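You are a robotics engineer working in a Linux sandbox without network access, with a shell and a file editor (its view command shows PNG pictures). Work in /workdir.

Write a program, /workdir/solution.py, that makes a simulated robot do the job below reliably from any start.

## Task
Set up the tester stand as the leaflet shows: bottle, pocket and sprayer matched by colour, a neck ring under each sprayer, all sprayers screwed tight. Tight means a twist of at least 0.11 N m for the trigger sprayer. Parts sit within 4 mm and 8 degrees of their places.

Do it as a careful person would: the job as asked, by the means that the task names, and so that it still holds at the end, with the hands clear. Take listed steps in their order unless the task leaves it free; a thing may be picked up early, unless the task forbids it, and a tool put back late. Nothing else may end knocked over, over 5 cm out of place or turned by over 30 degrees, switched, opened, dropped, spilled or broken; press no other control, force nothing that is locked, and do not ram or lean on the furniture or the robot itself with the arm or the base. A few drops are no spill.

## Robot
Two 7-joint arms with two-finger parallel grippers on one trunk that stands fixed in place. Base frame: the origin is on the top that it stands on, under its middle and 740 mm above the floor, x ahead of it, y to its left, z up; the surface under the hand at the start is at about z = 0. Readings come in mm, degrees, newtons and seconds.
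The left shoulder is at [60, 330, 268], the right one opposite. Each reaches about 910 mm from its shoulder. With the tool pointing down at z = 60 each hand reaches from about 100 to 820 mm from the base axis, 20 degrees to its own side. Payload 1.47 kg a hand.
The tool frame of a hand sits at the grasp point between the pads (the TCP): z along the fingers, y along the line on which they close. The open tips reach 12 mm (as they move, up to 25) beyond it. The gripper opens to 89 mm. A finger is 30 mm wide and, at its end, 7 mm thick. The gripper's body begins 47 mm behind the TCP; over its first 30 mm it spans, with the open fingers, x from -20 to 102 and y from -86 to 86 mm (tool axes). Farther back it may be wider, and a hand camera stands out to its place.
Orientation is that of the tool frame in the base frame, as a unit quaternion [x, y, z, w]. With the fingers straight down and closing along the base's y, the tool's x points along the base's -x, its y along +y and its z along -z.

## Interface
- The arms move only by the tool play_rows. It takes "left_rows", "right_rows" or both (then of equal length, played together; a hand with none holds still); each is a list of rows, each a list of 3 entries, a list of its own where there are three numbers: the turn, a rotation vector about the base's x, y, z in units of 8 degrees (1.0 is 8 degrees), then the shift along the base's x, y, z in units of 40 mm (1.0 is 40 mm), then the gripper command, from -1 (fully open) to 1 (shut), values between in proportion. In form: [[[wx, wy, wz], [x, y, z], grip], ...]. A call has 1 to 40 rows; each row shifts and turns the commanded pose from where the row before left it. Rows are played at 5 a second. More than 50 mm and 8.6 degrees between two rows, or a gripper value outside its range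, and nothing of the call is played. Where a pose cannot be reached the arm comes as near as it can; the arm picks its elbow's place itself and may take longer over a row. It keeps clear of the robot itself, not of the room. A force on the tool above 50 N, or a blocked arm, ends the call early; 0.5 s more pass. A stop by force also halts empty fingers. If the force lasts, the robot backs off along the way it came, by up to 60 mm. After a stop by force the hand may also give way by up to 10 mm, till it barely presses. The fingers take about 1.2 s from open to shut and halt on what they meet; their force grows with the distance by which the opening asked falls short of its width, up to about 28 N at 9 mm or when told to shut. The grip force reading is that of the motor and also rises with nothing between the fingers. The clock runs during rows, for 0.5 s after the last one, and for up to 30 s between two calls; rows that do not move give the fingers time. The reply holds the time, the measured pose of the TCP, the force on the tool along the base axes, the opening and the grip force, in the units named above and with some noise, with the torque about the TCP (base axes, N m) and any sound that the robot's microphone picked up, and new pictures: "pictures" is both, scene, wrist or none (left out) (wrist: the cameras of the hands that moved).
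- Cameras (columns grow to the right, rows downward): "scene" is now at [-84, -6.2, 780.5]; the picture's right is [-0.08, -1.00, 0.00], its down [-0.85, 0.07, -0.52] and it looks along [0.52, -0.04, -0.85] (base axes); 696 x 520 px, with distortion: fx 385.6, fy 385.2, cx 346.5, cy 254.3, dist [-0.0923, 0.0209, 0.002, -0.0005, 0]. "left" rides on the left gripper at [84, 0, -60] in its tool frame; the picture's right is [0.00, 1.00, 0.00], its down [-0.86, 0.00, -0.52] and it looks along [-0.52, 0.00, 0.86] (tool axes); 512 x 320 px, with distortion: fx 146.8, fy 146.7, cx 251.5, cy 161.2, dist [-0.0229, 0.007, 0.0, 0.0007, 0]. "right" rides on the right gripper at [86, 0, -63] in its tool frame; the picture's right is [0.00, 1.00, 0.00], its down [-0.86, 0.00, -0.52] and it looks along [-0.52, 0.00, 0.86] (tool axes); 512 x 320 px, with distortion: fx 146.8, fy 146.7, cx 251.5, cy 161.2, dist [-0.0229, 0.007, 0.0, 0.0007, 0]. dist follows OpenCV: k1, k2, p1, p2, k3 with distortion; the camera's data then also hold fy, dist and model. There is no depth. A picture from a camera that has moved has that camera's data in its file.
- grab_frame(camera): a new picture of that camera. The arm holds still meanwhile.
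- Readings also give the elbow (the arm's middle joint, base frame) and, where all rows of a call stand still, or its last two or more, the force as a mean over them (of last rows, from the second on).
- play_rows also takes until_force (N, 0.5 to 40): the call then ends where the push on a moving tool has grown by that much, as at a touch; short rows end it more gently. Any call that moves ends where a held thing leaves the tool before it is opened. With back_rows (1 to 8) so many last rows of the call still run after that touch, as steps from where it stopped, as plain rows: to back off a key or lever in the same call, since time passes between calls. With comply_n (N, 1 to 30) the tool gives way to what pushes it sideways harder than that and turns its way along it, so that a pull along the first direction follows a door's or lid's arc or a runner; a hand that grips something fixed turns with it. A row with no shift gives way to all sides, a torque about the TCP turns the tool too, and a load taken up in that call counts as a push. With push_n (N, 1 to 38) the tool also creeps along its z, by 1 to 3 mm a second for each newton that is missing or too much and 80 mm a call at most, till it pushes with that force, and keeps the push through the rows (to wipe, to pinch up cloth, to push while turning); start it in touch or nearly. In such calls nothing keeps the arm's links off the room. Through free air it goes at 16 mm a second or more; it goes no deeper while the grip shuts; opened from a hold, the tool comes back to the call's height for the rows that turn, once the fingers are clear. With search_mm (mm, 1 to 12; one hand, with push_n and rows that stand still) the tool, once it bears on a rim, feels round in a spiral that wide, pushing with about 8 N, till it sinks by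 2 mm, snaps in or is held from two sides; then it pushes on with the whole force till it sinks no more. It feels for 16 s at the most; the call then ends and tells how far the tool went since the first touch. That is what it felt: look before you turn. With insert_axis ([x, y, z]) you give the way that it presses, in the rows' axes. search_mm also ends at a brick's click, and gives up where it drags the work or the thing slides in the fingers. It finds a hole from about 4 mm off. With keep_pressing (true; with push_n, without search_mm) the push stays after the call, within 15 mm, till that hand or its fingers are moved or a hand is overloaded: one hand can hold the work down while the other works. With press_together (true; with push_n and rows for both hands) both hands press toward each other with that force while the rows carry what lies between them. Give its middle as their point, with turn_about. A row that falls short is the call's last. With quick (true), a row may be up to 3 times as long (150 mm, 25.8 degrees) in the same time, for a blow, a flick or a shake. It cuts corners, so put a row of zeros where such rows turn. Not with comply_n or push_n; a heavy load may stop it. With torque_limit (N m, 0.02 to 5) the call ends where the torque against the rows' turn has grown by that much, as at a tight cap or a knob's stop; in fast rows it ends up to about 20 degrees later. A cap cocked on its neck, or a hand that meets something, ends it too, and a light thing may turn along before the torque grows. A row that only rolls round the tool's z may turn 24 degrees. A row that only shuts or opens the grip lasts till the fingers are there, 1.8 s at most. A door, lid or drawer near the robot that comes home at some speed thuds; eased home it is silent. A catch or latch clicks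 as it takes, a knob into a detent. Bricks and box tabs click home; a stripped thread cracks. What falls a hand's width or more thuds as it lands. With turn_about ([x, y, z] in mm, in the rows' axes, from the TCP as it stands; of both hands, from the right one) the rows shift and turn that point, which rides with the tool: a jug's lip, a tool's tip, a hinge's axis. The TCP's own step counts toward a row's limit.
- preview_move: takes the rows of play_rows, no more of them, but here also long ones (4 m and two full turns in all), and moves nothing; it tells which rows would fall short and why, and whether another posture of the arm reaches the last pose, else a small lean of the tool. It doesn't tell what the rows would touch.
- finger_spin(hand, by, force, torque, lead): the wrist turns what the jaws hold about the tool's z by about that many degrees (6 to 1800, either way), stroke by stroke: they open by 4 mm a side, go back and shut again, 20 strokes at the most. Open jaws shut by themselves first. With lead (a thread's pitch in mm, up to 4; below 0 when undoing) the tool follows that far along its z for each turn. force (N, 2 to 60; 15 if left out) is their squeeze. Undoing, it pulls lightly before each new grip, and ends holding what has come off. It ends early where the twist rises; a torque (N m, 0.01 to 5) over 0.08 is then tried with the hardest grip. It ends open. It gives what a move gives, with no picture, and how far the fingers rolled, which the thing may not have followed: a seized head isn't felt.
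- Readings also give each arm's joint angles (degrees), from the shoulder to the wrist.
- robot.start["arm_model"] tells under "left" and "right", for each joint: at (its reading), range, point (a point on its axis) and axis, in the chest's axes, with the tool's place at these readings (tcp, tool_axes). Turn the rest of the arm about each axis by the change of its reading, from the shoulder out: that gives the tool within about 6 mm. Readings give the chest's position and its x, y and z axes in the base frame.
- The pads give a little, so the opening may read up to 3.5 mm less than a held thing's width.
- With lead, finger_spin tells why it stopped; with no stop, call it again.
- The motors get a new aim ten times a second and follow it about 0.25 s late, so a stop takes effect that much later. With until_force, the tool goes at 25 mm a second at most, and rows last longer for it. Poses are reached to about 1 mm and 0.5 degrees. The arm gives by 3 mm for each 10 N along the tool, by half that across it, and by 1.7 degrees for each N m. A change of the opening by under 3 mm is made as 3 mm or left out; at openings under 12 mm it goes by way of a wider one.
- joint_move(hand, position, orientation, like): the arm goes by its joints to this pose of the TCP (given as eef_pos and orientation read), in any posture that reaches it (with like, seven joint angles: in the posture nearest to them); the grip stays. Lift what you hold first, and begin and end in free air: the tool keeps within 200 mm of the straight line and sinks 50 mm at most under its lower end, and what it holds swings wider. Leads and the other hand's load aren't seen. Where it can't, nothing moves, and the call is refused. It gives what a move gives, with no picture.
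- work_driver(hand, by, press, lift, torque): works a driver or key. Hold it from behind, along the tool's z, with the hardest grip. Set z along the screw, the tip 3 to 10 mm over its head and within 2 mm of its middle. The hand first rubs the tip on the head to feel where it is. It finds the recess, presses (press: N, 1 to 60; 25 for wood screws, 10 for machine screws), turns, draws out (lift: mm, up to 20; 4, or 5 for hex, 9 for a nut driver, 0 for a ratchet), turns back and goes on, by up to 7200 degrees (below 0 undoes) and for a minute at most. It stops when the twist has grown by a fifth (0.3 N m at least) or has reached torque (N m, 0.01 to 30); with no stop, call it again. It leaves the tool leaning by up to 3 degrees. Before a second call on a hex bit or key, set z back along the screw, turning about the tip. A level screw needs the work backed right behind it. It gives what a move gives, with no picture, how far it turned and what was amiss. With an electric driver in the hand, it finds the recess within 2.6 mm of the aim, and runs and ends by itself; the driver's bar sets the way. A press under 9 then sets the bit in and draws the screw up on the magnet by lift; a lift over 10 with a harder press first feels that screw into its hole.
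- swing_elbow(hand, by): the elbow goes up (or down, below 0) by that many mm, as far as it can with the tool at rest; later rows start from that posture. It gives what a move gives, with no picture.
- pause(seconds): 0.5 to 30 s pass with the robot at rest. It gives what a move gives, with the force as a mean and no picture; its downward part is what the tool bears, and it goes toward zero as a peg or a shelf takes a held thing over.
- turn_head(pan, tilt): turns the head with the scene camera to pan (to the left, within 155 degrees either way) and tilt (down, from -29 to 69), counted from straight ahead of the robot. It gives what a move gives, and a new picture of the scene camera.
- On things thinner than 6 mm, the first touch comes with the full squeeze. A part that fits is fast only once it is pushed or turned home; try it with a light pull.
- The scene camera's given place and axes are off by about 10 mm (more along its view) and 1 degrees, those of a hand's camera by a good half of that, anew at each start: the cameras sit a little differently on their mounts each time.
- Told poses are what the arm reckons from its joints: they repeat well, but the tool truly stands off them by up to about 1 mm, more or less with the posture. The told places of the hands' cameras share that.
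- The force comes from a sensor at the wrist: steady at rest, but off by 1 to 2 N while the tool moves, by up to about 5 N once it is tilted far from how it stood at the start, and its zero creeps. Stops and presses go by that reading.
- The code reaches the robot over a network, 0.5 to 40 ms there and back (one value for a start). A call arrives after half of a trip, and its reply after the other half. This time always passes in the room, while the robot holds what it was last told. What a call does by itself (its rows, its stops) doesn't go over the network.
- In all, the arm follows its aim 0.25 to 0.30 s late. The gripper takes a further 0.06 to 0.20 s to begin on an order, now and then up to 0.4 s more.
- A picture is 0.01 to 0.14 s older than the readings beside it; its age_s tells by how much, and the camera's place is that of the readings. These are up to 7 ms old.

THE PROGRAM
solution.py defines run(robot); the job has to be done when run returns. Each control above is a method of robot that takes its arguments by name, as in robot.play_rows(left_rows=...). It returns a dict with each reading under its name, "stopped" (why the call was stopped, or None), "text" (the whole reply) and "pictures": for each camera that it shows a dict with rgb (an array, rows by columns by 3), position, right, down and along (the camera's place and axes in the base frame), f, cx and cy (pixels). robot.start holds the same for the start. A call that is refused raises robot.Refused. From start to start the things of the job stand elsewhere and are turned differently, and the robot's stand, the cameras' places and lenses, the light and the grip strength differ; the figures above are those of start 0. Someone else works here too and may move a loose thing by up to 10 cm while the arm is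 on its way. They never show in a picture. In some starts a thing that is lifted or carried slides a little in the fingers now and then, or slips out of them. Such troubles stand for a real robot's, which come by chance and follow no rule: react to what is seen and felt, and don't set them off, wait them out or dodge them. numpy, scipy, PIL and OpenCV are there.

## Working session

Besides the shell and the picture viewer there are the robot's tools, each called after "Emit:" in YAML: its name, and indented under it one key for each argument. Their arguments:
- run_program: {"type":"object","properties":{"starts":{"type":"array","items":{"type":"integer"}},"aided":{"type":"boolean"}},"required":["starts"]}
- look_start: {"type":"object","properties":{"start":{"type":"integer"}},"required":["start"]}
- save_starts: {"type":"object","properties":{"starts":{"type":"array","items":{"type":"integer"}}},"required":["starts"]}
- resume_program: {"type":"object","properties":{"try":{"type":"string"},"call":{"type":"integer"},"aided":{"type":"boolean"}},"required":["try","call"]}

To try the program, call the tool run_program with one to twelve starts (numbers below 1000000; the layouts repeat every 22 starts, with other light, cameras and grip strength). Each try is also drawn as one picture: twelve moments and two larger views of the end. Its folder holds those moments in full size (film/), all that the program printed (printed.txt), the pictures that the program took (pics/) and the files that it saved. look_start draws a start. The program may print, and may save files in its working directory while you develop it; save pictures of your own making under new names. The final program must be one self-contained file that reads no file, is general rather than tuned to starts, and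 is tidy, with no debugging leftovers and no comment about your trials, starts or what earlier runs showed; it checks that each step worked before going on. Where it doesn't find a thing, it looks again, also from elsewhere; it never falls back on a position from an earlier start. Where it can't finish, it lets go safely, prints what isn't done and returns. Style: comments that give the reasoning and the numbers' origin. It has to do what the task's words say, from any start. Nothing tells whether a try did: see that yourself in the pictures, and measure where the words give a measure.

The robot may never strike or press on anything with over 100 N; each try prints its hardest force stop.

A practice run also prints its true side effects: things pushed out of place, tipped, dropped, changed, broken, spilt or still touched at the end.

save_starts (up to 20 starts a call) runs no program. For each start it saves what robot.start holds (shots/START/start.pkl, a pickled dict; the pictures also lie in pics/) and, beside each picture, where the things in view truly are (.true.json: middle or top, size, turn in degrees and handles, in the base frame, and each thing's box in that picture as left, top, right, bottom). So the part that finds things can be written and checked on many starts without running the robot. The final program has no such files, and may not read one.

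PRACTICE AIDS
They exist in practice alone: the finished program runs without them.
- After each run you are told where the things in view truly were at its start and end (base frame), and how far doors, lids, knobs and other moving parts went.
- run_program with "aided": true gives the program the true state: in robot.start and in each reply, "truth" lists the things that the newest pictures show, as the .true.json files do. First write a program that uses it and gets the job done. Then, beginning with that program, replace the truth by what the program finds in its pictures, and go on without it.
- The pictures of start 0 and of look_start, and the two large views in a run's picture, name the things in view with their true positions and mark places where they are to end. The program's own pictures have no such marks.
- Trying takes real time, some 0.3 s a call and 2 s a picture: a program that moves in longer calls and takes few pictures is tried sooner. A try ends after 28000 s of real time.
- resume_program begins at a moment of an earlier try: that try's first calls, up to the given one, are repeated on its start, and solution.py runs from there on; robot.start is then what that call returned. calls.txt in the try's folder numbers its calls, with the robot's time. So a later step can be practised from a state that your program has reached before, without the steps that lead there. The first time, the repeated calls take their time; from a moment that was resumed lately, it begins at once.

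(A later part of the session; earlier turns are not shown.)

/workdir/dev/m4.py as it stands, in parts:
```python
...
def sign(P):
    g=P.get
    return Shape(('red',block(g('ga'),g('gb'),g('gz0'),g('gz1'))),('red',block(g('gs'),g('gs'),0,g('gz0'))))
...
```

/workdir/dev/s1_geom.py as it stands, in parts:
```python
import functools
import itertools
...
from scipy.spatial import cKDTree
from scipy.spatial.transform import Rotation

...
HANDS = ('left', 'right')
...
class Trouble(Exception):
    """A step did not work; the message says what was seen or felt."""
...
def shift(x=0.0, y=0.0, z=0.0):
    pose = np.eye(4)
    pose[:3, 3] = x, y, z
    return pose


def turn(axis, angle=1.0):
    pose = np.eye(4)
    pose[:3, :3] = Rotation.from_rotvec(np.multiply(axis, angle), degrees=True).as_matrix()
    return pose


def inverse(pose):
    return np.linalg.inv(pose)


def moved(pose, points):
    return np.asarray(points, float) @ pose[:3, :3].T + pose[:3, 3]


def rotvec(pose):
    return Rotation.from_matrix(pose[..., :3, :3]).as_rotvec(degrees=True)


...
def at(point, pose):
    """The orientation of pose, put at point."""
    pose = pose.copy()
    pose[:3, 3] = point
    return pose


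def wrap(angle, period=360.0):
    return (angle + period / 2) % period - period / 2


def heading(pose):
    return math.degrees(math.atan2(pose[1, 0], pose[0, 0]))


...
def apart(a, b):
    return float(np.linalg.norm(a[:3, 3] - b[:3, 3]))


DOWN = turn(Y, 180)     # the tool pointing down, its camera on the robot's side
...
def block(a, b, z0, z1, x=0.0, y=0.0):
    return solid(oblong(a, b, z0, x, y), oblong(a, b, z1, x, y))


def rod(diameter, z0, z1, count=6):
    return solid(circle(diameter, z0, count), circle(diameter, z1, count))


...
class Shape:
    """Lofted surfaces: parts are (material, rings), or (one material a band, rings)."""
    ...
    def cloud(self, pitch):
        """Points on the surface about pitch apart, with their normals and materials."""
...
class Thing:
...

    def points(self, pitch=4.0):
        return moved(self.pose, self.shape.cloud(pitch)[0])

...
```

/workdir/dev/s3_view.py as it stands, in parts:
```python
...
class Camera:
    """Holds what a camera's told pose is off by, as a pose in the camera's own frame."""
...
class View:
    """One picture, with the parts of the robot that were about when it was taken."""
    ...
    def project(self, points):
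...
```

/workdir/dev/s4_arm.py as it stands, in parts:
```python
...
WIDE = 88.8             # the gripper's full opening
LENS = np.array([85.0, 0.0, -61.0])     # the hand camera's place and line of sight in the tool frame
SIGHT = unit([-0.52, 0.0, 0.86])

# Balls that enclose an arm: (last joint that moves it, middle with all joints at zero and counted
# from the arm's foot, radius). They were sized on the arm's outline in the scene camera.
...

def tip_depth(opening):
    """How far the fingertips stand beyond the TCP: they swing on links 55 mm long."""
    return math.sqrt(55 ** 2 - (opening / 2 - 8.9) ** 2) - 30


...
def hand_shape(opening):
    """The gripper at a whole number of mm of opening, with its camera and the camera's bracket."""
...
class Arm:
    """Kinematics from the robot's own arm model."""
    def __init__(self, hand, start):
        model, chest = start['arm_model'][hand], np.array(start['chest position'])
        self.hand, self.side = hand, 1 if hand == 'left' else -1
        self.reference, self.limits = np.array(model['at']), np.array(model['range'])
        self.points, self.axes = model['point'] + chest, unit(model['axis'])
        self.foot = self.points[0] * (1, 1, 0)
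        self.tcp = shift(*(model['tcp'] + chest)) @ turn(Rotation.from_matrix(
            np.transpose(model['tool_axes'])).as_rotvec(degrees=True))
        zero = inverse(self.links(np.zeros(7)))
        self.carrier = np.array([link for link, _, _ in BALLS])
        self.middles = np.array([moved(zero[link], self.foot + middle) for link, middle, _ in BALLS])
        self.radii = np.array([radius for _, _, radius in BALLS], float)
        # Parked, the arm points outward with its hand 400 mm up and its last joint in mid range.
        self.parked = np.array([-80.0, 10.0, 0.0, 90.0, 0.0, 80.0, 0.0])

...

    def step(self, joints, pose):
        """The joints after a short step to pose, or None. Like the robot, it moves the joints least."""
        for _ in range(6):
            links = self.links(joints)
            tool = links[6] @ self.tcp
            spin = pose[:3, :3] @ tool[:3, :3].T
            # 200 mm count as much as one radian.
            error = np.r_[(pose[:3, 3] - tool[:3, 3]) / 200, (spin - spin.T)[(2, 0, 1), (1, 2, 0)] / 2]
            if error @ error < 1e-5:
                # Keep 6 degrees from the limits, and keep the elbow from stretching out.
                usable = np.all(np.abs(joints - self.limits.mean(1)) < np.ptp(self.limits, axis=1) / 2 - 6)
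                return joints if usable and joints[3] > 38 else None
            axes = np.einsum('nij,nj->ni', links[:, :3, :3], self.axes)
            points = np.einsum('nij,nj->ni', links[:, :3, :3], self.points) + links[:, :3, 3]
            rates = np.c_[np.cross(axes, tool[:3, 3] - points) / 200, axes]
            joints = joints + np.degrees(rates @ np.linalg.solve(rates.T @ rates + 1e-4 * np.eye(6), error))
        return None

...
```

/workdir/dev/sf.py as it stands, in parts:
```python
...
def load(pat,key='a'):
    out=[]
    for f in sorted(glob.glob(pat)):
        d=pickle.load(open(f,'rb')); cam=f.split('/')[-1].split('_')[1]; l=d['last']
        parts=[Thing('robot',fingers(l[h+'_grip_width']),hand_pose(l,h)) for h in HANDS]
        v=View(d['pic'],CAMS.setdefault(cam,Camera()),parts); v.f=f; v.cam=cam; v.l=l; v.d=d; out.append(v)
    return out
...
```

View /workdir/v/a.png

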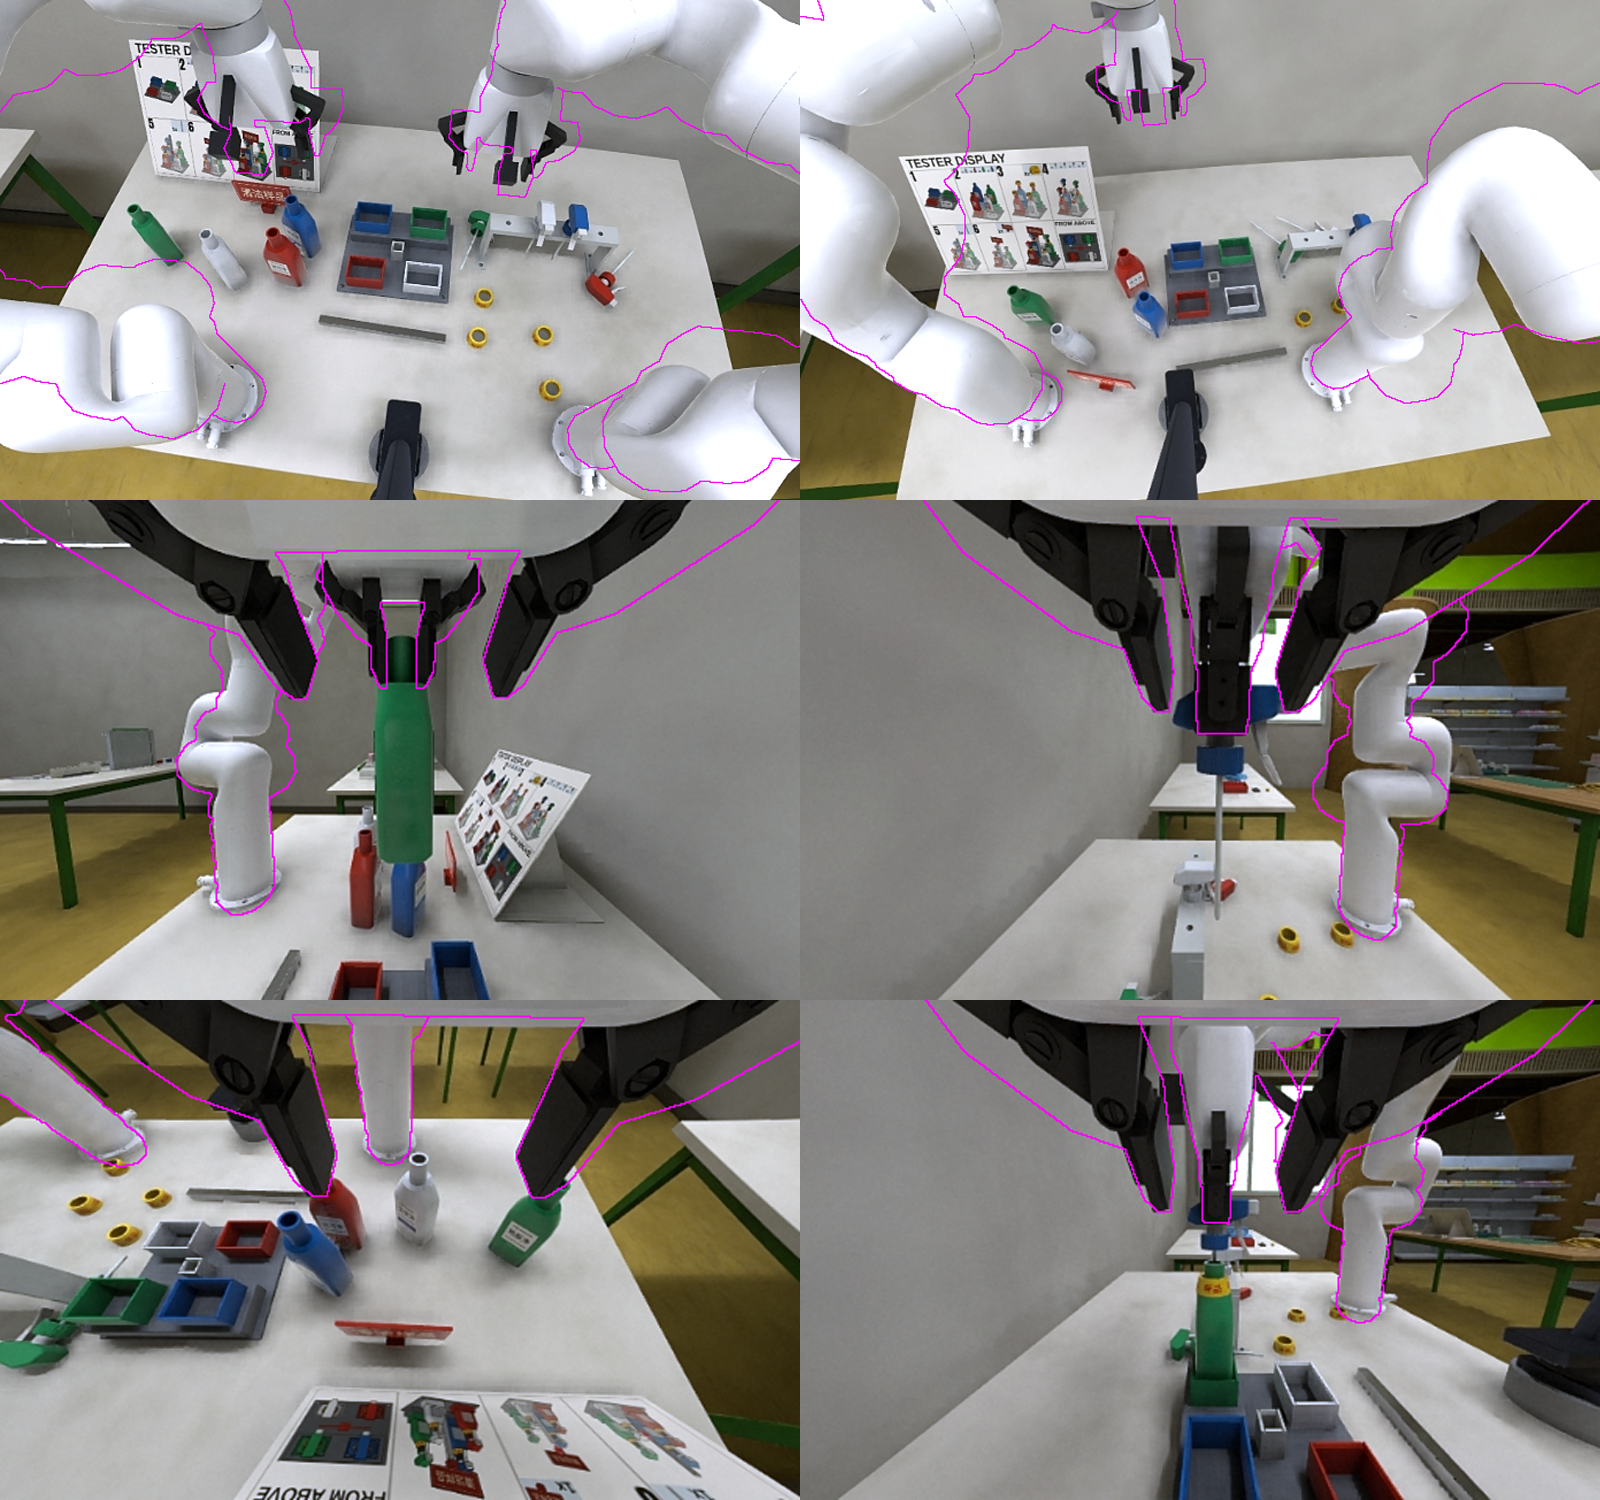

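```bash
cd /workdir/dev && python - <<'EOF'
s=open('s4_arm.py').read()
a=s.index("# Balls that"); b=s.index("def tip_depth")
s=s[:a]+'''# Balls that enclose the right arm (the left is its mirror image): the last joint that moves each, its
# middle with all joints at zero and counted from the arm's foot, and its radius. They are sized on the
# arm's outline in the pictures. The lower arm and the hand can swing against the column.
COLUMN = ([(0, (0, 0, z), 55) for z in (10, 55, 100, 145)] + [(0, (0, 20, 200), 60)]
          + [(0, (0, y, 268), 62) for y in (0, 60)] + [(1, (0, y, 335), 58) for y in (0, 50)])
UPPER_ARM = ([(1, (0, 0, z), 56) for z in (390, 440)] + [(2, (15, y, 495), 58) for y in (-25, 25)]
             + [(2, (52, y, 560), 62) for y in (-55, 0, 55)] + [(3, (5, y, 625), 58) for y in (-30, 30)])
LOWER_ARM = ([(3, (-25, 0, z), 52) for z in (685, 735, 785)]
             + [(4, (-25, y, z), 52) for y in (-35, 35) for z in (845, 902)]
             + [(5, (-65, 0, 902), 52), (5, (-101, 0, 902), 52), (5, (-101, 0, 950), 50), (6, (-101, 0, 995), 48)])
BALLS = COLUMN + UPPER_ARM + LOWER_ARM
MAST = Thing('mast', Shape(('robot', rod(110, 0, 130)), ('robot', block(130, 70, 130, 560, -20)),
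                           ('robot', block(150, 130, 560, 860, -75))), shift())


'''+s[b:]
s=s.replace("moved(zero[link], self.foot + middle) for link, middle, _ in BALLS])","moved(zero[link], self.foot + (x, -self.side * y, z)) for link, (x, y, z), _ in BALLS])")
s=s.replace("[-80.0, 10.0, 0.0, 90.0, 0.0, 80.0, 0.0]","[-80.0, -12.0, 0.0, 92.0, 0.0, 104.0, 0.0]")
s=s.replace("np.array([85.0, 0.0, -61.0])","np.array([85.0, 0.0, -61.0])")
open('s4_arm.py','w').write(s)
s=open('s1_geom.py').read()
s=s.replace('''    def points(self, pitch=4.0):
        return moved(self.pose, self.shape.cloud(pitch)[0])''','''    def points(self, pitch=None):
        """Points all over its surface; large smooth things, which are given a wide berth, get fewer."""
        pitch = pitch or (12.0 if self.kind in ('arm', 'mast', 'leaflet') else 4.0)
        return moved(self.pose, self.shape.cloud(pitch)[0])''')
open('s1_geom.py','w').write(s)
EOF
cat > s5_motion.py <<'EOF'
from s3_view import *  #DEV
from s4_arm import *  #DEV

# ---------------------------------------------------------------- planning and making moves

WALL = 740.0        # nothing of the robot goes farther ahead: the wall stands behind the table
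OVERHEAD = 185.0    # on longer ways all stays above a standing bottle, wherever one may have been put


def leg(start, goal, foot=None, spins=0, stride=34.0):
    """One tool pose a row from start (left out) to goal, easing in and out.

    With foot the way bends round that upright axis; spins adds whole turns about the tool's z.
    """
    a, b = start[:3, 3], goal[:3, 3]
    length, swing = np.linalg.norm(b - a), rotvec(inverse(start) @ goal)
    if foot is not None:
        a, b = (np.array([math.hypot(x, y), math.atan2(y, x), z]) for x, y, z in (a - foot, b - foot))
        length = np.linalg.norm((b - a) * (1, max(a[0], b[0]), 1))
    # A row may turn 8.6 degrees and go 50 mm.
    count = max(math.ceil(max(length / stride, np.linalg.norm(swing + 360 * spins * Z) / 7.5)), 1) + 2
    speed = np.minimum(np.minimum(np.arange(count) + 1, count - np.arange(count)), 3)
    poses = []
    for part in np.cumsum(speed) / speed.sum():
        point = a + (b - a) * part
        if foot is not None:
            point = foot + (point[0] * math.cos(point[1]), point[0] * math.sin(point[1]), point[2])
        poses.append(at(point, start @ turn(swing, part) @ turn(Z, 360 * spins * part)))
    return poses


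def raised(pose, height):
    return shift(z=height) @ pose


class Space:
    """The room that one arm has among things that stand still. A load's pose is in the tool frame."""

    def __init__(self, arm, things):
        self.arm, self.tree = arm, cKDTree(np.vstack([thing.points() for thing in things]))

    def gap(self, points, radii=0.0, enough=30.0):
        return np.min(self.tree.query(points, distance_upper_bound=enough + np.max(radii))[0] - radii)

    def fits(self, pose, opening, margin, load=None):
        """Whether the hand and its load keep margin from all things, and stay off the table."""
        points = carried_points(opening, load, 4.0 if margin < 8 else 10.0)
        points = moved(pose, points)
        return points[:, 2].min() > 1 and points[:, 0].max() < WALL and self.gap(points, enough=margin) >= margin

    def follow(self, joints, poses, opening, margin, load=None):
        """The joints after following poses, or None where the arm falls short or comes too near."""
        arm, postures = self.arm, []
        for pose in poses:
            joints = arm.step(joints, pose)
            if joints is None:
                return None
            postures.append(joints)
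        column, lower = slice(len(COLUMN)), slice(-len(LOWER_ARM), None)
        for pose, posture in zip(poses[::-1], postures[::-1]):
            balls, radii = arm.balls(posture), arm.radii
            hand = moved(pose, carried_points(opening, load, 10.0))
            near = np.vstack([np.c_[hand, np.full(len(hand), 5.0)], np.c_[balls[lower], radii[lower]]])
            to_column = np.linalg.norm(near[:, None, :3] - balls[column], axis=2) - near[:, 3:] - radii[column]
            if (to_column.min() < 0 or np.min(balls[lower, 2] - radii[lower]) < 10
                    or np.max(balls[:, 0] + radii) > WALL + 40
                    or self.gap(balls[column.stop:], radii[column.stop:]) < 12
                    or not self.fits(pose, opening, margin, load)):
                return None
        return joints

    def route(self, joints, start, goal, opening, load=None):
        """A way from start to goal, up, round the arm's foot and down: its poses and the last joints, or None."""
        if apart(start, goal) < 130 and np.linalg.norm(rotvec(inverse(start) @ goal)) < 60:
            poses = leg(start, goal)
            after = self.follow(joints, poses, opening, 3, load)
            if after is not None:
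                return poses, after
        points = carried_points(opening, load, 10.0)
        hang = max(-(points @ pose[2, :3]).min() for pose in (start, goal))
        for extra in (0, 50, 110, 170):
            first, last = (raised(pose, max(OVERHEAD + hang + extra - pose[2, 3], 0)) for pose in (start, goal))
            if not (self.fits(first, opening, 15, load) and self.fits(last, opening, 15, load)):
                continue
            up, down = (leg(a, b) if apart(a, b) > 0 else [] for a, b in ((start, first), (last, goal)))
            high = self.follow(joints, up, opening, 1, load)
            if high is None:
                return None
            # The last joint cannot turn the camera past the side of the shoulder, so go round the other way.
            for spins in (0, -int(np.sign(rotvec(inverse(first) @ last)[2]))):
                across = leg(first, last, self.arm.foot, spins)
                after = self.follow(high, across, opening, 15, load)
                after = None if after is None else self.follow(after, down, opening, 3, load)
                if after is not None:
                    return up + across + down, after
        return None


def carried_points(opening, load, pitch):
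    hand = hand_shape(round(opening)).cloud(pitch)[0]
    return hand if load is None else np.vstack([hand, load.points(pitch)])


class Robot:
    """The robot's controls, in poses and millimetres."""

    def __init__(self, controls):
        self.controls, self.reading = controls, controls.start
        self.arms = {hand: Arm(hand, controls.start) for hand in HANDS}
        self.cameras = {name: Camera() for name in ('scene', *HANDS)}
        self.asked = {hand: self.opening(hand) for hand in HANDS}

    def call(self, control, **arguments):
        try:
            reply = getattr(self.controls, control)(**arguments)
        except self.controls.Refused as refusal:
            raise Trouble(f'{control} was refused: {refusal}') from None
        if 'left_eef_pos' in reply:
            self.reading = reply
        return reply

    def pose(self, hand):
        turned = Rotation.from_quat(self.reading[f'{hand}_orientation']).as_rotvec(degrees=True)
        return shift(*self.reading[f'{hand}_eef_pos']) @ turn(turned)

    def joints(self, hand):
        return np.array(self.reading[f'{hand}_joint angles'])

    def opening(self, hand):
        return self.reading[f'{hand}_grip_width']

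    def force(self, hand):
        return np.array(self.reading[f'{hand}_ft_force'])

    def torque(self, hand):
        return np.array(self.reading[f'{hand}_torque'])

    def parts(self, *hands):
        return [MAST] + [part for hand in hands
                         for part in self.arms[hand].parts(self.joints(hand), self.pose(hand), self.opening(hand))]

    def view(self, camera):
        picture = self.call('grab_frame', camera=camera)['pictures'][camera]
        DEBUG.snap(camera, picture, self.reading)  #DEV
        return View(picture, self.cameras[camera], self.parts(*HANDS))

    def play(self, hand, poses, rest=2, **options):
        """Goes through poses, one a row, and rests. Tells why it was stopped, if it was."""
        grip = float(np.clip(1 - 2 * self.asked[hand] / WIDE, -1, 1))
        poses = [self.pose(hand), *poses]
        rows = [[(rotvec(b @ inverse(a)) / 8).tolist(), ((b - a)[:3, 3] / 40).tolist(), grip]
                for a, b in zip(poses, poses[1:] + poses[-1:] * rest + [None]) if b is not None]
        rows += [[[0.0] * 3, [0.0] * 3, grip]] * max(len(poses) - 1 + rest - len(rows), 0)
        for first in range(0, len(rows), 40):
            stopped = self.call('play_rows', **{f'{hand}_rows': rows[first:first + 40]}, **options)['stopped']
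            if stopped:
                return stopped
        return None

    def go(self, hand, poses, exact=False):
        """Goes through free air. With exact, what the arm lags behind is made good."""
        stopped = self.play(hand, poses)
        if not stopped and exact and apart(self.pose(hand), poses[-1]) < 8:
            stopped = self.play(hand, poses[-1:])
        if stopped or apart(self.pose(hand), poses[-1]) > 8:
            raise Trouble(f'the {hand} hand did not arrive: {stopped or "it fell short"}')

    def open_to(self, hand, opening):
        self.asked[hand] = opening
        self.play(hand, [], rest=3)


def viewpoint(target, distance, azimuth, pitch):
    """The tool pose whose camera looks at target along azimuth, pitch degrees below the level."""
    tool = turn(Z, azimuth) @ turn(Y, pitch - math.degrees(math.asin(SIGHT[2]))) @ DOWN
    return at(target - tool[:3, :3] @ (LENS + distance * SIGHT), tool)
EOF
python - <<'EOF'
s=open('/workdir/dev/s5_motion.py').read()
s=s.replace('''                for a, b in zip(poses, poses[1:] + poses[-1:] * rest + [None]) if b is not None]
        rows += [[[0.0] * 3, [0.0] * 3, grip]] * max(len(poses) - 1 + rest - len(rows), 0)
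''','''                for a, b in itertools.pairwise(poses + poses[-1:] * rest)]
''')
open('/workdir/dev/s5_motion.py','w').write(s)
EOF
cat > s0_debug.py <<'EOF'
import pickle as _pickle, time as _time  #DEV
class DEBUG:  #DEV
    n = 0; tag = ''; save = True; t0 = _time.time()  #DEV
    @classmethod  #DEV
    def snap(c, cam, pic, last):  #DEV
        if c.save: _pickle.dump(dict(pic=pic, last={k: v for k, v in last.items() if k not in ('pictures', 'text')}), open(f'snap{c.n:03d}_{cam}_{c.tag}.pkl', 'wb'))  #DEV
        c.n += 1  #DEV
    @classmethod  #DEV
    def log(c, *a):  #DEV
        import numpy  #DEV
        print(f'[{c.n:3d} {_time.time() - c.t0:4.0f}s]', *(numpy.array2string(x, precision=2 if abs(x).max() < 3 else 1, suppress_small=True) if isinstance(x, numpy.ndarray) else f'{x:.2f}' if isinstance(x, float) else x for x in a), flush=True)  #DEV
EOF
cat > build.py <<'EOF'
# usage: build.py [final] files...   -> ../solution.py
import sys,re,os
os.chdir(os.path.dirname(os.path.abspath(__file__)))
a=sys.argv[1:]; final=a and a[0]=='final'; a=a[final:] if a else a
mods=sorted(f for f in os.listdir('.') if re.match(r's\d_.*\.py',f))
if a: mods=[m for m in mods if not m.startswith(('s8','s9'))]+a
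out=[]
for m in mods:
    L=[l for l in open(m).read().split('\n') if not (l.endswith('#DEV') and (final or re.match(r'from s\d',l)))]
    t='\n'.join(L).strip('\n')
    if t: out.append(t)
open('../solution.py','w').write('\n\n\n'.join(out)+'\n')
print(len('\n\n\n'.join(out).split('\n')),'lines')
EOF
sed -i '1i from s0_debug import *  #DEV' s1_geom.py
cat > x1.py <<'EOF'
def run(api):
    r=Robot(api)
    print(list(api.grab_frame(camera='scene').keys()))
    def go(h,goal):
        o='left' if h=='right' else 'right'
        sp=Space(r.arms[h],r.parts(o)+[Thing('leaflet',Shape(('white',block(700,1600,0,265,350))),shift())][:0]+[Thing('leaflet',Shape(('white',block(200,900,0,265,650,500))),shift())])
        way=sp.route(r.joints(h),r.pose(h),goal,WIDE)
        if way is None: DEBUG.log('no way',h,goal[:3,3]); return False
        r.go(h,way[0]); DEBUG.log(h,r.reading['time'],len(way[0]),r.pose(h)[:3,3]-goal[:3,3],r.joints(h),r.joints(h)-way[1]); return True
    def park(h):
        p=r.arms[h].tool(r.arms[h].parked); go(h,p)
        r.call('joint_move',hand=h,position=p[:3,3].tolist(),orientation=Rotation.from_matrix(p[:3,:3]).as_quat().tolist(),like=r.arms[h].parked.tolist())
        DEBUG.log('parked',r.reading['time'],r.joints(h))
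    for h in HANDS: park(h)
    DEBUG.tag='park'; v=r.view('scene')
    m=(v.image[...,2]>v.image[...,0]*1.08)&(v.image.sum(2)<1.7)&(v.image.sum(2)>0.6)&(v.image[...,2]<v.image[...,0]*1.5)
    g=np.stack(np.meshgrid(np.arange(250,460,10.),np.arange(-150,320,10.),[10.]),-1)[:,:,0]
    uv=v.project(g).astype(np.float32)
    sc=cv2.remap(cv2.blur(m.astype(np.float32),(80,70)),uv,None,cv2.INTER_LINEAR)
    c=g.reshape(-1,3)[sc.argmax()]; DEBUG.log('stand',c)
    for h in HANDS:
        s=r.arms[h].side; DEBUG.tag='survey'
        for dx,dy,az,el,d in ((-40,330,-90,80,440),(-60,230,0,70,440),(0,0,-90,70,400),(0,0,180,70,400),(0,0,90,70,400)):
            if go(h,viewpoint(c+(dx,s*dy,0),d,az*s,el)): r.view(h)
        park(h)
EOF
python build.py x1.py && cd .. && python -c "
import solution as s,pickle,numpy as np
a=s.Arm('left',pickle.load(open('shots/0/start.pkl','rb')));print(a.tool(a.parked).round(2))"
```

```text
733 lines
[[ 1.7000e-01  9.8000e-01 -1.0000e-02  1.2478e+02]
 [ 9.8000e-01 -1.7000e-01 -7.0000e-02  6.9740e+02]
 [-7.0000e-02  0.0000e+00 -1.0000e+00  4.4969e+02]
 [ 0.0000e+00  0.0000e+00  0.0000e+00  1.0000e+00]]
```

Emit:
run_program:
  starts: [0,11]
  aided: true

```text
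start 0: the program ran to its end; ended at 64 s after 19 calls; force stops 0; side effects: none; picture: runs/011_start0/film.png
truly, at the start (base frame, mm): spray bottle middle [362.0, 150.0, 80.0], turned 9.0 degrees; neck ring middle [199.0, -247.0, 9.0], turned -180.0 degrees; spray bottle middle [381.0, 350.0, 80.0], turned -119.0 degrees; neck ring middle [317.0, -308.0, 9.0], turned -59.0 degrees; spray bottle middle [448.0, 240.0, 80.0], turned -176.0 degrees; neck ring middle [277.0, -377.0, 9.0], turned -93.0 degrees; spray bottle middle [228.0, 248.0, 80.0], turned -109.0 degrees; neck ring middle [337.0, -449.0, 9.0], turned 16.0 degrees; square post middle [258.0, -16.0, 8.0], turned -104.0 degrees; tester sign middle [505.0, 360.0, 45.0], turned -123.0 degrees; trigger sprayer middle [531.0, -331.0, 18.0], turned -164.0 degrees; trigger sprayer middle [412.0, -192.0, 17.0], turned 88.0 degrees; trigger sprayer middle [422.0, -440.0, 96.0], turned -90.0 degrees; trigger sprayer middle [422.0, -320.0, 96.0], turned -90.0 degrees
truly, at the end (base frame, mm): spray bottle middle [362.0, 150.0, 80.0], turned 9.0 degrees; neck ring middle [199.0, -247.0, 9.0], turned -180.0 degrees; spray bottle middle [381.0, 350.0, 80.0], turned -119.0 degrees; neck ring middle [317.0, -308.0, 9.0], turned -59.0 degrees; spray bottle middle [448.0, 240.0, 80.0], turned -176.0 degrees; neck ring middle [277.0, -377.0, 9.0], turned -93.0 degrees; spray bottle middle [228.0, 248.0, 80.0], turned -109.0 degrees; neck ring middle [337.0, -449.0, 9.0], turned 16.0 degrees; square post middle [258.0, -16.0, 8.0], turned -104.0 degrees; tester sign middle [505.0, 360.0, 45.0], turned -123.0 degrees; trigger sprayer middle [531.0, -331.0, 18.0], turned -164.0 degrees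; trigger sprayer middle [412.0, -192.0, 17.0], turned 88.0 degrees; trigger sprayer middle [422.0, -440.0, 96.0], turned -90.0 degrees; trigger sprayer middle [422.0, -320.0, 96.0], turned -90.0 degrees
['stopped', 'text', 'taken', 'truth', 'pictures']
[  0    7s] left 8.60 37 [-0.08 -0.1   0.71] [-16.7 -20.4 -47.4  91.3 -14.1 106.3  14.9] [-1.3   0.65  0.6  -0.14  0.69 -0.09 -0.41]
[  0    9s] parked 10.60 [-78.9 -12.   -0.9  92.1  -0.1 103.9   0.1]
[  0   15s] right 19.00 37 [-0.41  0.28  0.35] [-19.8 -19.4 -45.5  91.5 -13.1 106.   13.5] [-1.7   0.65  1.02 -0.01  0.64 -0.06 -0.73]
[  0   16s] parked 21.00 [-80.  -12.1   0.   92.1   0.  103.9  -0.2]
[  1   17s] stand [390. -60.  10.]
[  1   17s] no way left [350.  289.2 355.7]
[  1   23s] left 29.50 37 [-0.4   0.1   1.23] [   3.4  -40.    19.5  127.6   16.2  101.  -160.7] [-0.2  -0.39 -0.02  0.04  0.23  0.07 -0.03]
[  2   24s] no way left [390.    5.2 309.6]
[  2   24s] no way left [455.2 -60.  309.6]
[  2   27s] left 33.50 14 [ 0.   -0.28 -0.18] [  1.7  14.8  56.5  95.3  -6.6  66.9 -31.6] [ 3.5 -2.  -5.   0.3  2.9 -0.6 -2. ]
[  3   34s] left 43.40 42 [-0.58  0.   -0.29] [-72.  -12.   -6.8  92.   -1.1 104.    0.7] [ 0.1   0.11 -0.31 -0.01  0.18 -0.02 -0.63]
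[  3   34s] parked 44.20 [-77.3 -11.9  -2.1  92.   -0.6 104.    0.6]
[  3   34s] no way right [ 350.  -409.2  355.7]
[  3   35s] no way right [ 251.1 -290.   347.2]
[  3   35s] no way right [ 390.  -125.2  309.6]
[  3   39s] right 51.60 31 [0.18 0.3  1.32] [-33.7 -18.1  62.9 113.6  11.8  65.5  25.7] [ 0.88  0.91 -0.46 -0.35 -0.94  0.21  1.13]
[  4   43s] right 55.60 15 [ 0.1   0.18 -0.58] [ -9.5 -11.9  46.7 114.1  19.1  68.2 -59.2] [ 0.33 -0.03 -0.32  0.26  0.2  -0.28 -0.2 ]
[  5   49s] right 63.20 33 [-0.81 -0.62 -1.35] [-68.9 -12.2  -9.2  92.3  -1.9 103.8   1.7] [ 0.58 -0.02 -0.56  0.29 -0.18 -0.23 -0.08]
[  5   50s] parked 64.10 [-76.7 -12.1  -2.7  92.1  -0.5 104.    0.5]

start 11: the program ran to its end; ended at 54 s after 16 calls; force stops 0; side effects: none; picture: runs/011_start11/film.png
truly, at the start (base frame, mm): spray bottle middle [209.0, 53.0, 80.0], turned -132.0 degrees; neck ring middle [184.0, -300.0, 9.0], turned 159.0 degrees; spray bottle middle [252.0, 314.0, 80.0], turned -92.0 degrees; neck ring middle [208.0, -397.0, 9.0], turned -81.0 degrees; spray bottle middle [314.0, 91.0, 80.0], turned -62.0 degrees; neck ring middle [228.0, -473.0, 9.0], turned 104.0 degrees; spray bottle middle [160.0, 219.0, 80.0], turned -118.0 degrees; neck ring middle [86.0, -455.0, 9.0], turned 6.0 degrees; square post middle [104.0, -116.0, 8.0], turned -92.0 degrees; tester sign middle [80.0, 159.0, 45.0], turned 74.0 degrees; trigger sprayer middle [322.0, -430.0, 96.0], turned -90.0 degrees; trigger sprayer middle [415.0, -279.0, 15.0], turned -53.0 degrees; trigger sprayer middle [409.0, -554.0, 18.0], turned -153.0 degrees; trigger sprayer middle [435.0, -364.0, 18.0], turned -124.0 degrees
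truly, at the end (base frame, mm): spray bottle middle [209.0, 53.0, 80.0], turned -132.0 degrees; neck ring middle [184.0, -300.0, 9.0], turned 159.0 degrees; spray bottle middle [252.0, 314.0, 80.0], turned -92.0 degrees; neck ring middle [208.0, -397.0, 9.0], turned -81.0 degrees; spray bottle middle [314.0, 91.0, 80.0], turned -62.0 degrees; neck ring middle [228.0, -473.0, 9.0], turned 104.0 degrees; spray bottle middle [160.0, 219.0, 80.0], turned -118.0 degrees; neck ring middle [86.0, -455.0, 9.0], turned 6.0 degrees; square post middle [104.0, -116.0, 8.0], turned -92.0 degrees; tester sign middle [80.0, 159.0, 45.0], turned 74.0 degrees; trigger sprayer middle [322.0, -430.0, 96.0], turned -90.0 degrees; trigger sprayer middle [415.0, -279.0, 15.0], turned -53.0 degrees; trigger sprayer middle [409.0, -554.0, 18.0], turned -153.0 degrees; trigger sprayer middle [435.0, -364.0, 18.0], turned -124.0 degrees
['stopped', 'text', 'taken', 'truth', 'pictures']
[  0    8s] left 8.60 37 [ 0.18 -0.67 -0.6 ] [-37.2 -15.5 -33.7  92.2  -8.3 104.5   8.5] [-1.06 -0.11  1.05  0.37 -0.05 -0.24 -0.05]
[  0    9s] parked 10.20 [-79.  -12.2  -0.7  92.3  -0.3 103.7   0.1]
[  0   12s] right 14.30 16 [ 0.   -0.51 -0.07] [-69.2 -12.2  -8.9  92.1  -1.8 103.8   1.9] [ 2.61 -0.1  -2.17  0.1  -0.47 -0.22  0.52]
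[  0   13s] parked 15.20 [-79.6 -12.1  -0.3  92.1  -0.1 103.8   0.1]
[  1   13s] stand [280. -80.  10.]
[  1   14s] no way left [240.  269.2 355.7]
[  1   20s] left 23.90 37 [-0.1   0.8   0.93] [  16.9  -54.7   19.2  134.2   21.2  108.1 -147.9] [-0.05 -0.03  0.17 -0.2  -0.35  0.13  0.17]
[  2   20s] no way left [280.  -14.8 309.6]
[  2   20s] no way left [345.2 -80.  309.6]
[  2   20s] no way left [ 280.  -145.2  309.6]
[  2   27s] left 32.40 37 [-0.82 -1.27  0.1 ] [-78.4 -12.4  -1.3  92.4  -0.3 103.9   0.4] [ 2.16 -0.38 -1.76  0.38 -0.38 -0.1   0.5 ]
[  2   28s] parked 33.20 [-78.4 -12.1  -1.3  92.2  -0.3 103.9   0.5]
[  2   28s] no way right [ 240.  -429.2  355.7]
[  2   33s] right 41.60 37 [-0.4   0.2   1.03] [  26.3  -68.2   -6.1  140.2   -1.5  117.9 -155.9] [14.8 -1.1 -4.9 -0.  -2.7  0.1 12.4]
[  3   34s] no way right [ 280.  -145.2  309.6]
[  3   34s] no way right [345.2 -80.  309.6]
[  3   37s] right 45.70 15 [-0.3   0.48 -0.68] [  4.2 -33.9  36.6 129.7  29.7  73.2 -60.4] [ 1.8   0.39 -1.13  0.55 -0.74 -1.05  0.62]
[  4   43s] right 52.70 30 [ 0.   -0.21 -0.37] [-61.3 -12.5 -15.6  92.   -2.6 104.1   2.9] [ 2.18 -0.06 -2.07 -0.    0.13  0.02  0.07]
[  4   44s] parked 53.80 [-79.6 -11.8  -0.4  91.8   0.  104.3  -0.1]
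```

```bash
cd /workdir/dev && sed -i 's/\[-80.0, -12.0, 0.0, 92.0, 0.0, 104.0, 0.0\]/[-80.0, -12.0, 0.0, 97.0, 0.0, 95.0, 0.0]/' s4_arm.py && cat > t2.py <<'EOF'
from s5_motion import *
import pickle
np.set_printoptions(precision=0,suppress=True,linewidth=150)
S=pickle.load(open('../shots/0/start.pkl','rb'))
c=np.array([390,-60,10.])
for h in HANDS:
  a=Arm(h,S); s=a.side; print(a.tool(a.parked)[:3,3])
  for dx,dy,az,el,d in ((-40,330,-90,80,440),(-60,230,0,70,440),(0,0,-90,70,400),(0,0,180,70,400),(0,0,90,70,400)):
    g=viewpoint(c+(dx,s*dy,0),d,az*s,el); print(h,g[:3,3],g[:3,2]*100)
    for sp in (0,1,-1):
        q=a.parked; P=leg(a.tool(q),g,a.foot,sp)
        for i,p in enumerate(P):
            n=a.step(q,p)
            if n is None: break
            q=n
        print('   ',sp,i+1,len(P),q)
EOF
python t2.py
```

```text
[130. 725. 426.]
left [350. 289. 356.] [ -0.  36. -93.]
    0 21 21 [-55. -60.  46. 125.  19.  94.  68.]
    1 33 49 [ -24.  -32.    8.  123.   -9.   84. -167.]
    -1 22 52 [-94. -36.  35. 116.  17.  87. 165.]
left [251. 170. 347.] [-19.   0. -98.]
    0 28 28 [-62. -74.  39. 122.  39. 129. 153.]
    1 37 37 [   3.  -40.   20.  128.   16.  101. -161.]
    -1 21 64 [-91. -28.  35. 109.  12.  94. 163.]
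left [390.   5. 310.] [ -0.  19. -98.]
    0 32 32 [-61. -14. 102.  98.   5.  86. 129.]
    1 37 49 [ -22.   -6.   37.  104.   -5.   83. -165.]
    -1 19 52 [-80. -16.  36. 104.   7.  86. 162.]
left [455. -60. 310.] [ 19.  -0. -98.]
    0 38 38 [ -7.  17.  63.  94. -25.  73.  61.]
    1 33 61 [ -39.   -5.   23.  101.    2.   77. -167.]
    -1 18 40 [-70.  -8.  39. 100.   6.  81. 166.]
left [ 390. -125.  310.] [ -0. -19. -98.]
    0 42 42 [ -3.  17.  63.  95. -10.  68. -29.]
    1 31 73 [ -46.   -4.   17.   97.    7.   84. -166.]
    -1 23 42 [-57.  -2.  43.  97.   9.  81. 165.]
[ 130. -725.  426.]
right [ 350. -409.  356.] [ -0. -36. -93.]
    0 16 16 [-62. -55.  38. 131.  13.  84.  56.]
    1 23 52 [-98. -35.  32. 117.  15.  85. 166.]
    -1 31 49 [ -32.  -33.   -0.  124.  -11.   82. -168.]
right [ 251. -290.  347.] [-19.   0. -98.]
    0 22 22 [-75. -73.  35. 129.  28. 123. 130.]
    1 22 64 [-96. -33.  32. 113.  13.  95. 162.]
    -1 35 37 [  -6.  -44.    7.  131.    4.  103. -166.]
right [ 390. -125.  310.] [ -0. -19. -98.]
    0 26 26 [-47. -41.  63. 115.  24.  89.  97.]
    1 20 52 [-85. -23.  37. 109.  11.  86. 162.]
    -1 35 49 [ -23.  -18.   22.  116.   -1.   81. -168.]
right [455. -60. 310.] [ 19.   0. -98.]
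    0 31 31 [-33. -18.  62. 114.  12.  65.  25.]
    1 19 40 [-77. -17.  40. 107.  12.  81. 166.]
    -1 32 61 [ -38.  -13.   14.  109.    4.   78. -168.]
right [390.   5. 310.] [ -0.  19. -98.]
    0 33 33 [-19. -14.  54. 114.  22.  70. -61.]
    1 20 33 [-67. -16.  48. 107.  20.  82. 168.]
    -1 30 73 [ -45.  -11.   10.  104.    8.   85. -165.]
```

```bash
cd /workdir/dev && python - <<'EOF'
s=open('s4_arm.py').read()
a=s.index("    def step(self"); b=s.index("    def parts(self")
s=s[:a]+'''    def solve(self, joints, pose, free=np.ones(7), rounds=6):
        """Joints near these that reach pose, or None. Like the robot in its rows, it moves the joints least."""
        for _ in range(rounds):
            links = self.links(joints)
            tool = links[6] @ self.tcp
            spin = pose[:3, :3] @ tool[:3, :3].T
            # 200 mm count as much as one radian.
            error = np.r_[(pose[:3, 3] - tool[:3, 3]) / 200, (spin - spin.T)[(2, 0, 1), (1, 2, 0)] / 2]
            if error @ error < 1e-5 and np.trace(spin) > 2:
                # Keep 5 degrees from the limits, and the elbow well short of straight (23 degrees).
                usable = np.all(np.abs(joints - self.limits.mean(1)) < np.ptp(self.limits, axis=1) / 2 - 5)
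                return joints if usable and joints[3] > 38 else None
            axes = np.einsum('nij,nj->ni', links[:, :3, :3], self.axes)
            points = np.einsum('nij,nj->ni', links[:, :3, :3], self.points) + links[:, :3, 3]
            rates = np.c_[np.cross(axes, tool[:3, 3] - points) / 200, axes] * free[:, None]
            change = np.degrees(rates @ np.linalg.solve(rates.T @ rates + 1e-4 * np.eye(6), error))
            joints = wrap(joints + change * min(1, 25 / max(np.abs(change).max(), 1e-9)))
        return None

    def posture(self, pose):
        """The joints that reach pose with the elbow straight up, or None."""
        x, y, z = moved(pose, (0, 0, -247)) - self.foot      # the wrist is 247 mm behind the TCP
        if math.hypot(x, y, z - 268) > 730:
            return None
        joints = np.array([math.degrees(math.atan2(y, x)) * self.axes[0, 2], 10, 0, 100, 0, 70, 0])
        joints[6] = heading(inverse(self.tool(joints)) @ pose) * -self.side
        return self.solve(joints, pose, np.array([1, 1, 0, 1, 1, 1, 1]), 25)

    def track(self, joints, poses):
        """The postures that follow poses from joints on, or None."""
        postures = [joints]
        for pose in poses:
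            postures.append(self.solve(postures[-1], pose))
            if postures[-1] is None:
                return None
        return postures

'''+s[b:]
open('s4_arm.py','w').write(s)
s=open('s5_motion.py').read()
a=s.index("def leg("); b=s.index("def raised")
s=s[:a]+'''def leg(start, goal, stride=34.0):
    """One tool pose a row, straight from start (left out) to goal, easing in and out."""
    way, swing = (goal - start)[:3, 3], rotvec(inverse(start) @ goal)
    # A row may turn 8.6 degrees and go 50 mm.
    count = math.ceil(max(np.linalg.norm(way) / stride, np.linalg.norm(swing) / 7.5)) + 2
    speed = np.minimum(np.minimum(np.arange(count) + 1, count - np.arange(count)), 3)
    return [shift(*way * part) @ start @ turn(swing, part) for part in np.cumsum(speed) / speed.sum()]


'''+s[b:]
a=s.index("    def follow("); b=s.index("def carried_points")
s=s[:a]+'''    def admits(self, postures, opening, margin, load=None):
        """Whether the whole arm is clear of all things and of itself in these postures."""
        arm, column, lower = self.arm, slice(len(COLUMN)), slice(-len(LOWER_ARM), None)
        for posture in postures[::-1]:
            balls, radii, pose = arm.balls(posture), arm.radii, arm.tool(posture)
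            hand = moved(pose, carried_points(opening, load, 10.0))
            near = np.vstack([np.c_[hand, np.full(len(hand), 3.0)], np.c_[balls[lower], radii[lower]]])
            to_column = cdist(near[:, :3], balls[column]) - near[:, 3:] - radii[column]
            if (to_column.min() < 0 or np.min(balls[lower, 2] - radii[lower]) < 10
                    or np.max(balls[:, 0] + radii) > WALL + 40
                    or self.gap(balls[column.stop:], radii[column.stop:]) < 10
                    or not self.fits(pose, opening, margin, load)):
                return False
        return True

    def follow(self, joints, poses, opening, margin, load=None):
        """The joints after rows through poses, or None where the arm falls short or comes too near."""
        postures = self.arm.track(joints, poses)
        return postures[-1] if postures and self.admits(postures[1:], opening, margin, load) else None

    def route(self, joints, goal, opening, load=None):
        """A way to goal: straight if it is near, else rows up, a swing of the joints and rows down. Or None."""
        start = self.arm.tool(joints)
        if apart(start, goal) < 130 and np.linalg.norm(rotvec(inverse(start) @ goal)) < 40:
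            after = self.follow(joints, leg(start, goal), opening, 3, load)
            if after is not None:
                return Way(0.0, [], goal, after)
        points = carried_points(opening, load, 10.0)
        hang = max(-(points @ pose[2, :3]).min() for pose in (start, goal))
        for height in OVERHEAD + hang + np.array([0, 50, 110, 170]):
            first, last = (raised(pose, max(height - pose[2, 3], 0)) for pose in (start, goal))
            if not (self.fits(first, opening, 15, load) and self.fits(last, opening, 15, load)):
                continue
            over = self.arm.posture(last)
            after = None if over is None else self.follow(over, leg(last, goal), opening, 3, load)
            high = None if after is None else self.follow(joints, leg(start, first), opening, 1, load)
            if high is None:
                return None
            if self.admits(np.linspace(high, over, 2 + int(np.abs((over - high) / SWING_STEP).max())), opening, 15, load):
                # In swings of 70 degrees at most, joint_move has no cause to leave the way that was checked.
                count = math.ceil(np.abs(over - high)[:6].max() / 70 + 1e-6)
                return Way(apart(start, first), np.linspace(high, over, count + 1)[1:], goal, after)
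        return None


'''+s[b:]
s=s.replace('''

def leg(''','''SWING_STEP = np.array([3, 3, 3, 3, 6, 6, 12])     # degrees of each joint that move the hand some 25 mm
Way = collections.namedtuple('Way', 'rise swings goal joints')


def leg(''',1)
s=s.replace('''    def open_to(''','''    def travel(self, hand, way, exact=False):
        if way.rise > 0:
            self.go(hand, raised(self.pose(hand), way.rise))
        for posture in way.swings:
            pose = self.arms[hand].tool(posture)
            stopped = self.call('joint_move', hand=hand, position=pose[:3, 3].tolist(), like=posture.tolist(),
                                orientation=Rotation.from_matrix(pose[:3, :3]).as_quat().tolist())['stopped']
            if stopped:
                raise Trouble(f'the {hand} arm was stopped: {stopped}')
        if exact or apart(self.pose(hand), way.goal) > 3 or not len(way.swings):
            self.go(hand, way.goal, exact)

    def open_to(''')
a=s.index("    def go("); b=s.index("    def travel")
s=s[:a]+'''    def go(self, hand, goal, exact=False):
        """Goes straight through free air. With exact, what the arm lags behind is made good."""
        stopped = self.play(hand, leg(self.pose(hand), goal))
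        if not stopped and exact and 0.3 < apart(self.pose(hand), goal) < 8:
            stopped = self.play(hand, [goal])
        if stopped or apart(self.pose(hand), goal) > 8:
            raise Trouble(f'the {hand} hand did not arrive: {stopped or "it fell short"}')

'''+s[b:]
open('s5_motion.py','w').write(s)
s=open('s1_geom.py').read()
s=s.replace("import functools","import collections\nimport functools").replace("from scipy.spatial.transform","from scipy.spatial.distance import cdist\nfrom scipy.spatial.transform")
open('s1_geom.py','w').write(s)
EOF
cat > t2.py <<'EOF'
from s5_motion import *
import pickle,time
np.set_printoptions(precision=0,suppress=True,linewidth=150)
S=pickle.load(open('../shots/0/start.pkl','rb'))
c=np.array([390,-60,10.])
A={h:Arm(h,S) for h in HANDS}
for h in HANDS:
  a=A[h]; s=a.side; o=A[HANDS[h=='left']]
  sp=Space(a,[MAST]+o.parts(o.parked,o.tool(o.parked),88))
  q=a.parked
  for dx,dy,az,el,d in ((-40,330,-90,80,440),(-60,230,0,70,440),(0,0,-90,70,400),(0,0,180,70,400),(0,0,90,70,400)):
    g=viewpoint(c+(dx,s*dy,0),d,az*s,el); t=time.time(); w=sp.route(q,g,88)
    print(h,g[:3,3],g[:3,2]*100,a.posture(g),w and (w.rise,len(w.swings)),round(time.time()-t,2))
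  rng=np.random.default_rng(0); ok=0
  for i in range(300):
    q=np.array([rng.uniform(-80,80),rng.uniform(-30,70),0,rng.uniform(45,140),rng.uniform(-60,60),rng.uniform(20,120),rng.uniform(-165,165)])
    p=a.tool(q)
    if p[2,2]>-0.3: ok+=1; continue
    r=a.posture(p); ok+= r is not None and np.abs(r-q).max()<2
  print(ok)
EOF
python t2.py
```

```text
left [350. 289. 356.] [ -0.  36. -93.] [ 24. -31.   0. 125. -19.  94. 115.] (0.0, 2) 0.03
left [251. 170. 347.] [-19.   0. -98.] [  34.  -37.    0.  128.    6.   98. -146.] (0.0, 2) 0.02
left [390.   5. 310.] [ -0.  19. -98.] [ 48.   4.   0.  98.  -7.  87. 139.] (0.0, 2) 0.03
left [455. -60. 310.] [ 19.  -0. -98.] [48.  9.  0. 95. -9. 69. 51.] (0.0, 2) 0.03
left [ 390. -125.  310.] [ -0. -19. -98.] [ 51.   9.   0.  95.   8.  67. -41.] (0.0, 2) 0.03
300
right [ 350. -409.  356.] [ -0. -36. -93.] [  2. -37.   0. 131. -21.  87.  93.] (0.0, 2) 0.02
right [ 251. -290.  347.] [-19.   0. -98.] None None 0.0
right [ 390. -125.  310.] [ -0. -19. -98.] [ 37. -12.   0. 116.  -9.  83. 129.] (0.0, 2) 0.03
right [455. -60. 310.] [ 19.   0. -98.] [ 37.  -7.   0. 114.  -7.  64.  40.] (0.0, 2) 0.03
right [390.   5. 310.] [ -0.  19. -98.] [ 42.  -8.   0. 114.   9.  66. -51.] (0.0, 2) 0.02
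300
```

```bash
cd /workdir/dev && cat > x1.py <<'EOF'
def run(api):
    r=Robot(api)
    def go(h,goal):
        o='left' if h=='right' else 'right'
        sp=Space(r.arms[h],r.parts(o)+[Thing('leaflet',Shape(('white',block(150,900,0,265,660,600))),shift())])
        way=sp.route(r.joints(h),goal,WIDE)
        if way is None: DEBUG.log('no way',h,goal[:3,3]); return False
        r.travel(h,way); 
        if np.abs(r.joints(h)-way.joints).max()>4 or apart(r.pose(h),goal)>2: DEBUG.log(h,r.reading['time'],r.pose(h)[:3,3]-goal[:3,3],r.joints(h)-way.joints)
        return True
    def park(h): go(h,r.arms[h].tool(r.arms[h].parked))
    for h in HANDS: r.go(h,raised(r.pose(h),max(0,380-r.pose(h)[2,3])))
    for h in HANDS: park(h)
    DEBUG.tag='park'; v=r.view('scene')
    m=(v.image[...,2]>v.image[...,0]*1.08)&(v.image.sum(2)<1.7)&(v.image.sum(2)>0.6)&(v.image[...,2]<v.image[...,0]*1.5)
    g=np.stack(np.meshgrid(np.arange(250,460,10.),np.arange(-150,320,10.),[10.]),-1)[:,:,0]
    uv=v.project(g).astype(np.float32)
    sc=cv2.remap(cv2.blur(m.astype(np.float32),(80,70)),uv,None,cv2.INTER_LINEAR)
    c=g.reshape(-1,3)[sc.argmax()]*(1,1,0); DEBUG.log('stand',c)
    for h in HANDS:
        s=r.arms[h].side
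        for tag,dx,dy,az,el,d in (('survey',0,330,-90,80,440),('survey',-20,330,90,75,440),('survey',-40,200,180,80,440),('survey',0,0,-90,70,400),('survey',0,0,90,70,400),('close',0,0,180,60,250),('close',0,0,10,75,250)):
            DEBUG.tag=tag
            if go(h,viewpoint(c+(dx,s*dy,0),d,az*s,el)): r.view(h)
        park(h)
EOF
python build.py x1.py
```

```text
752 lines
```

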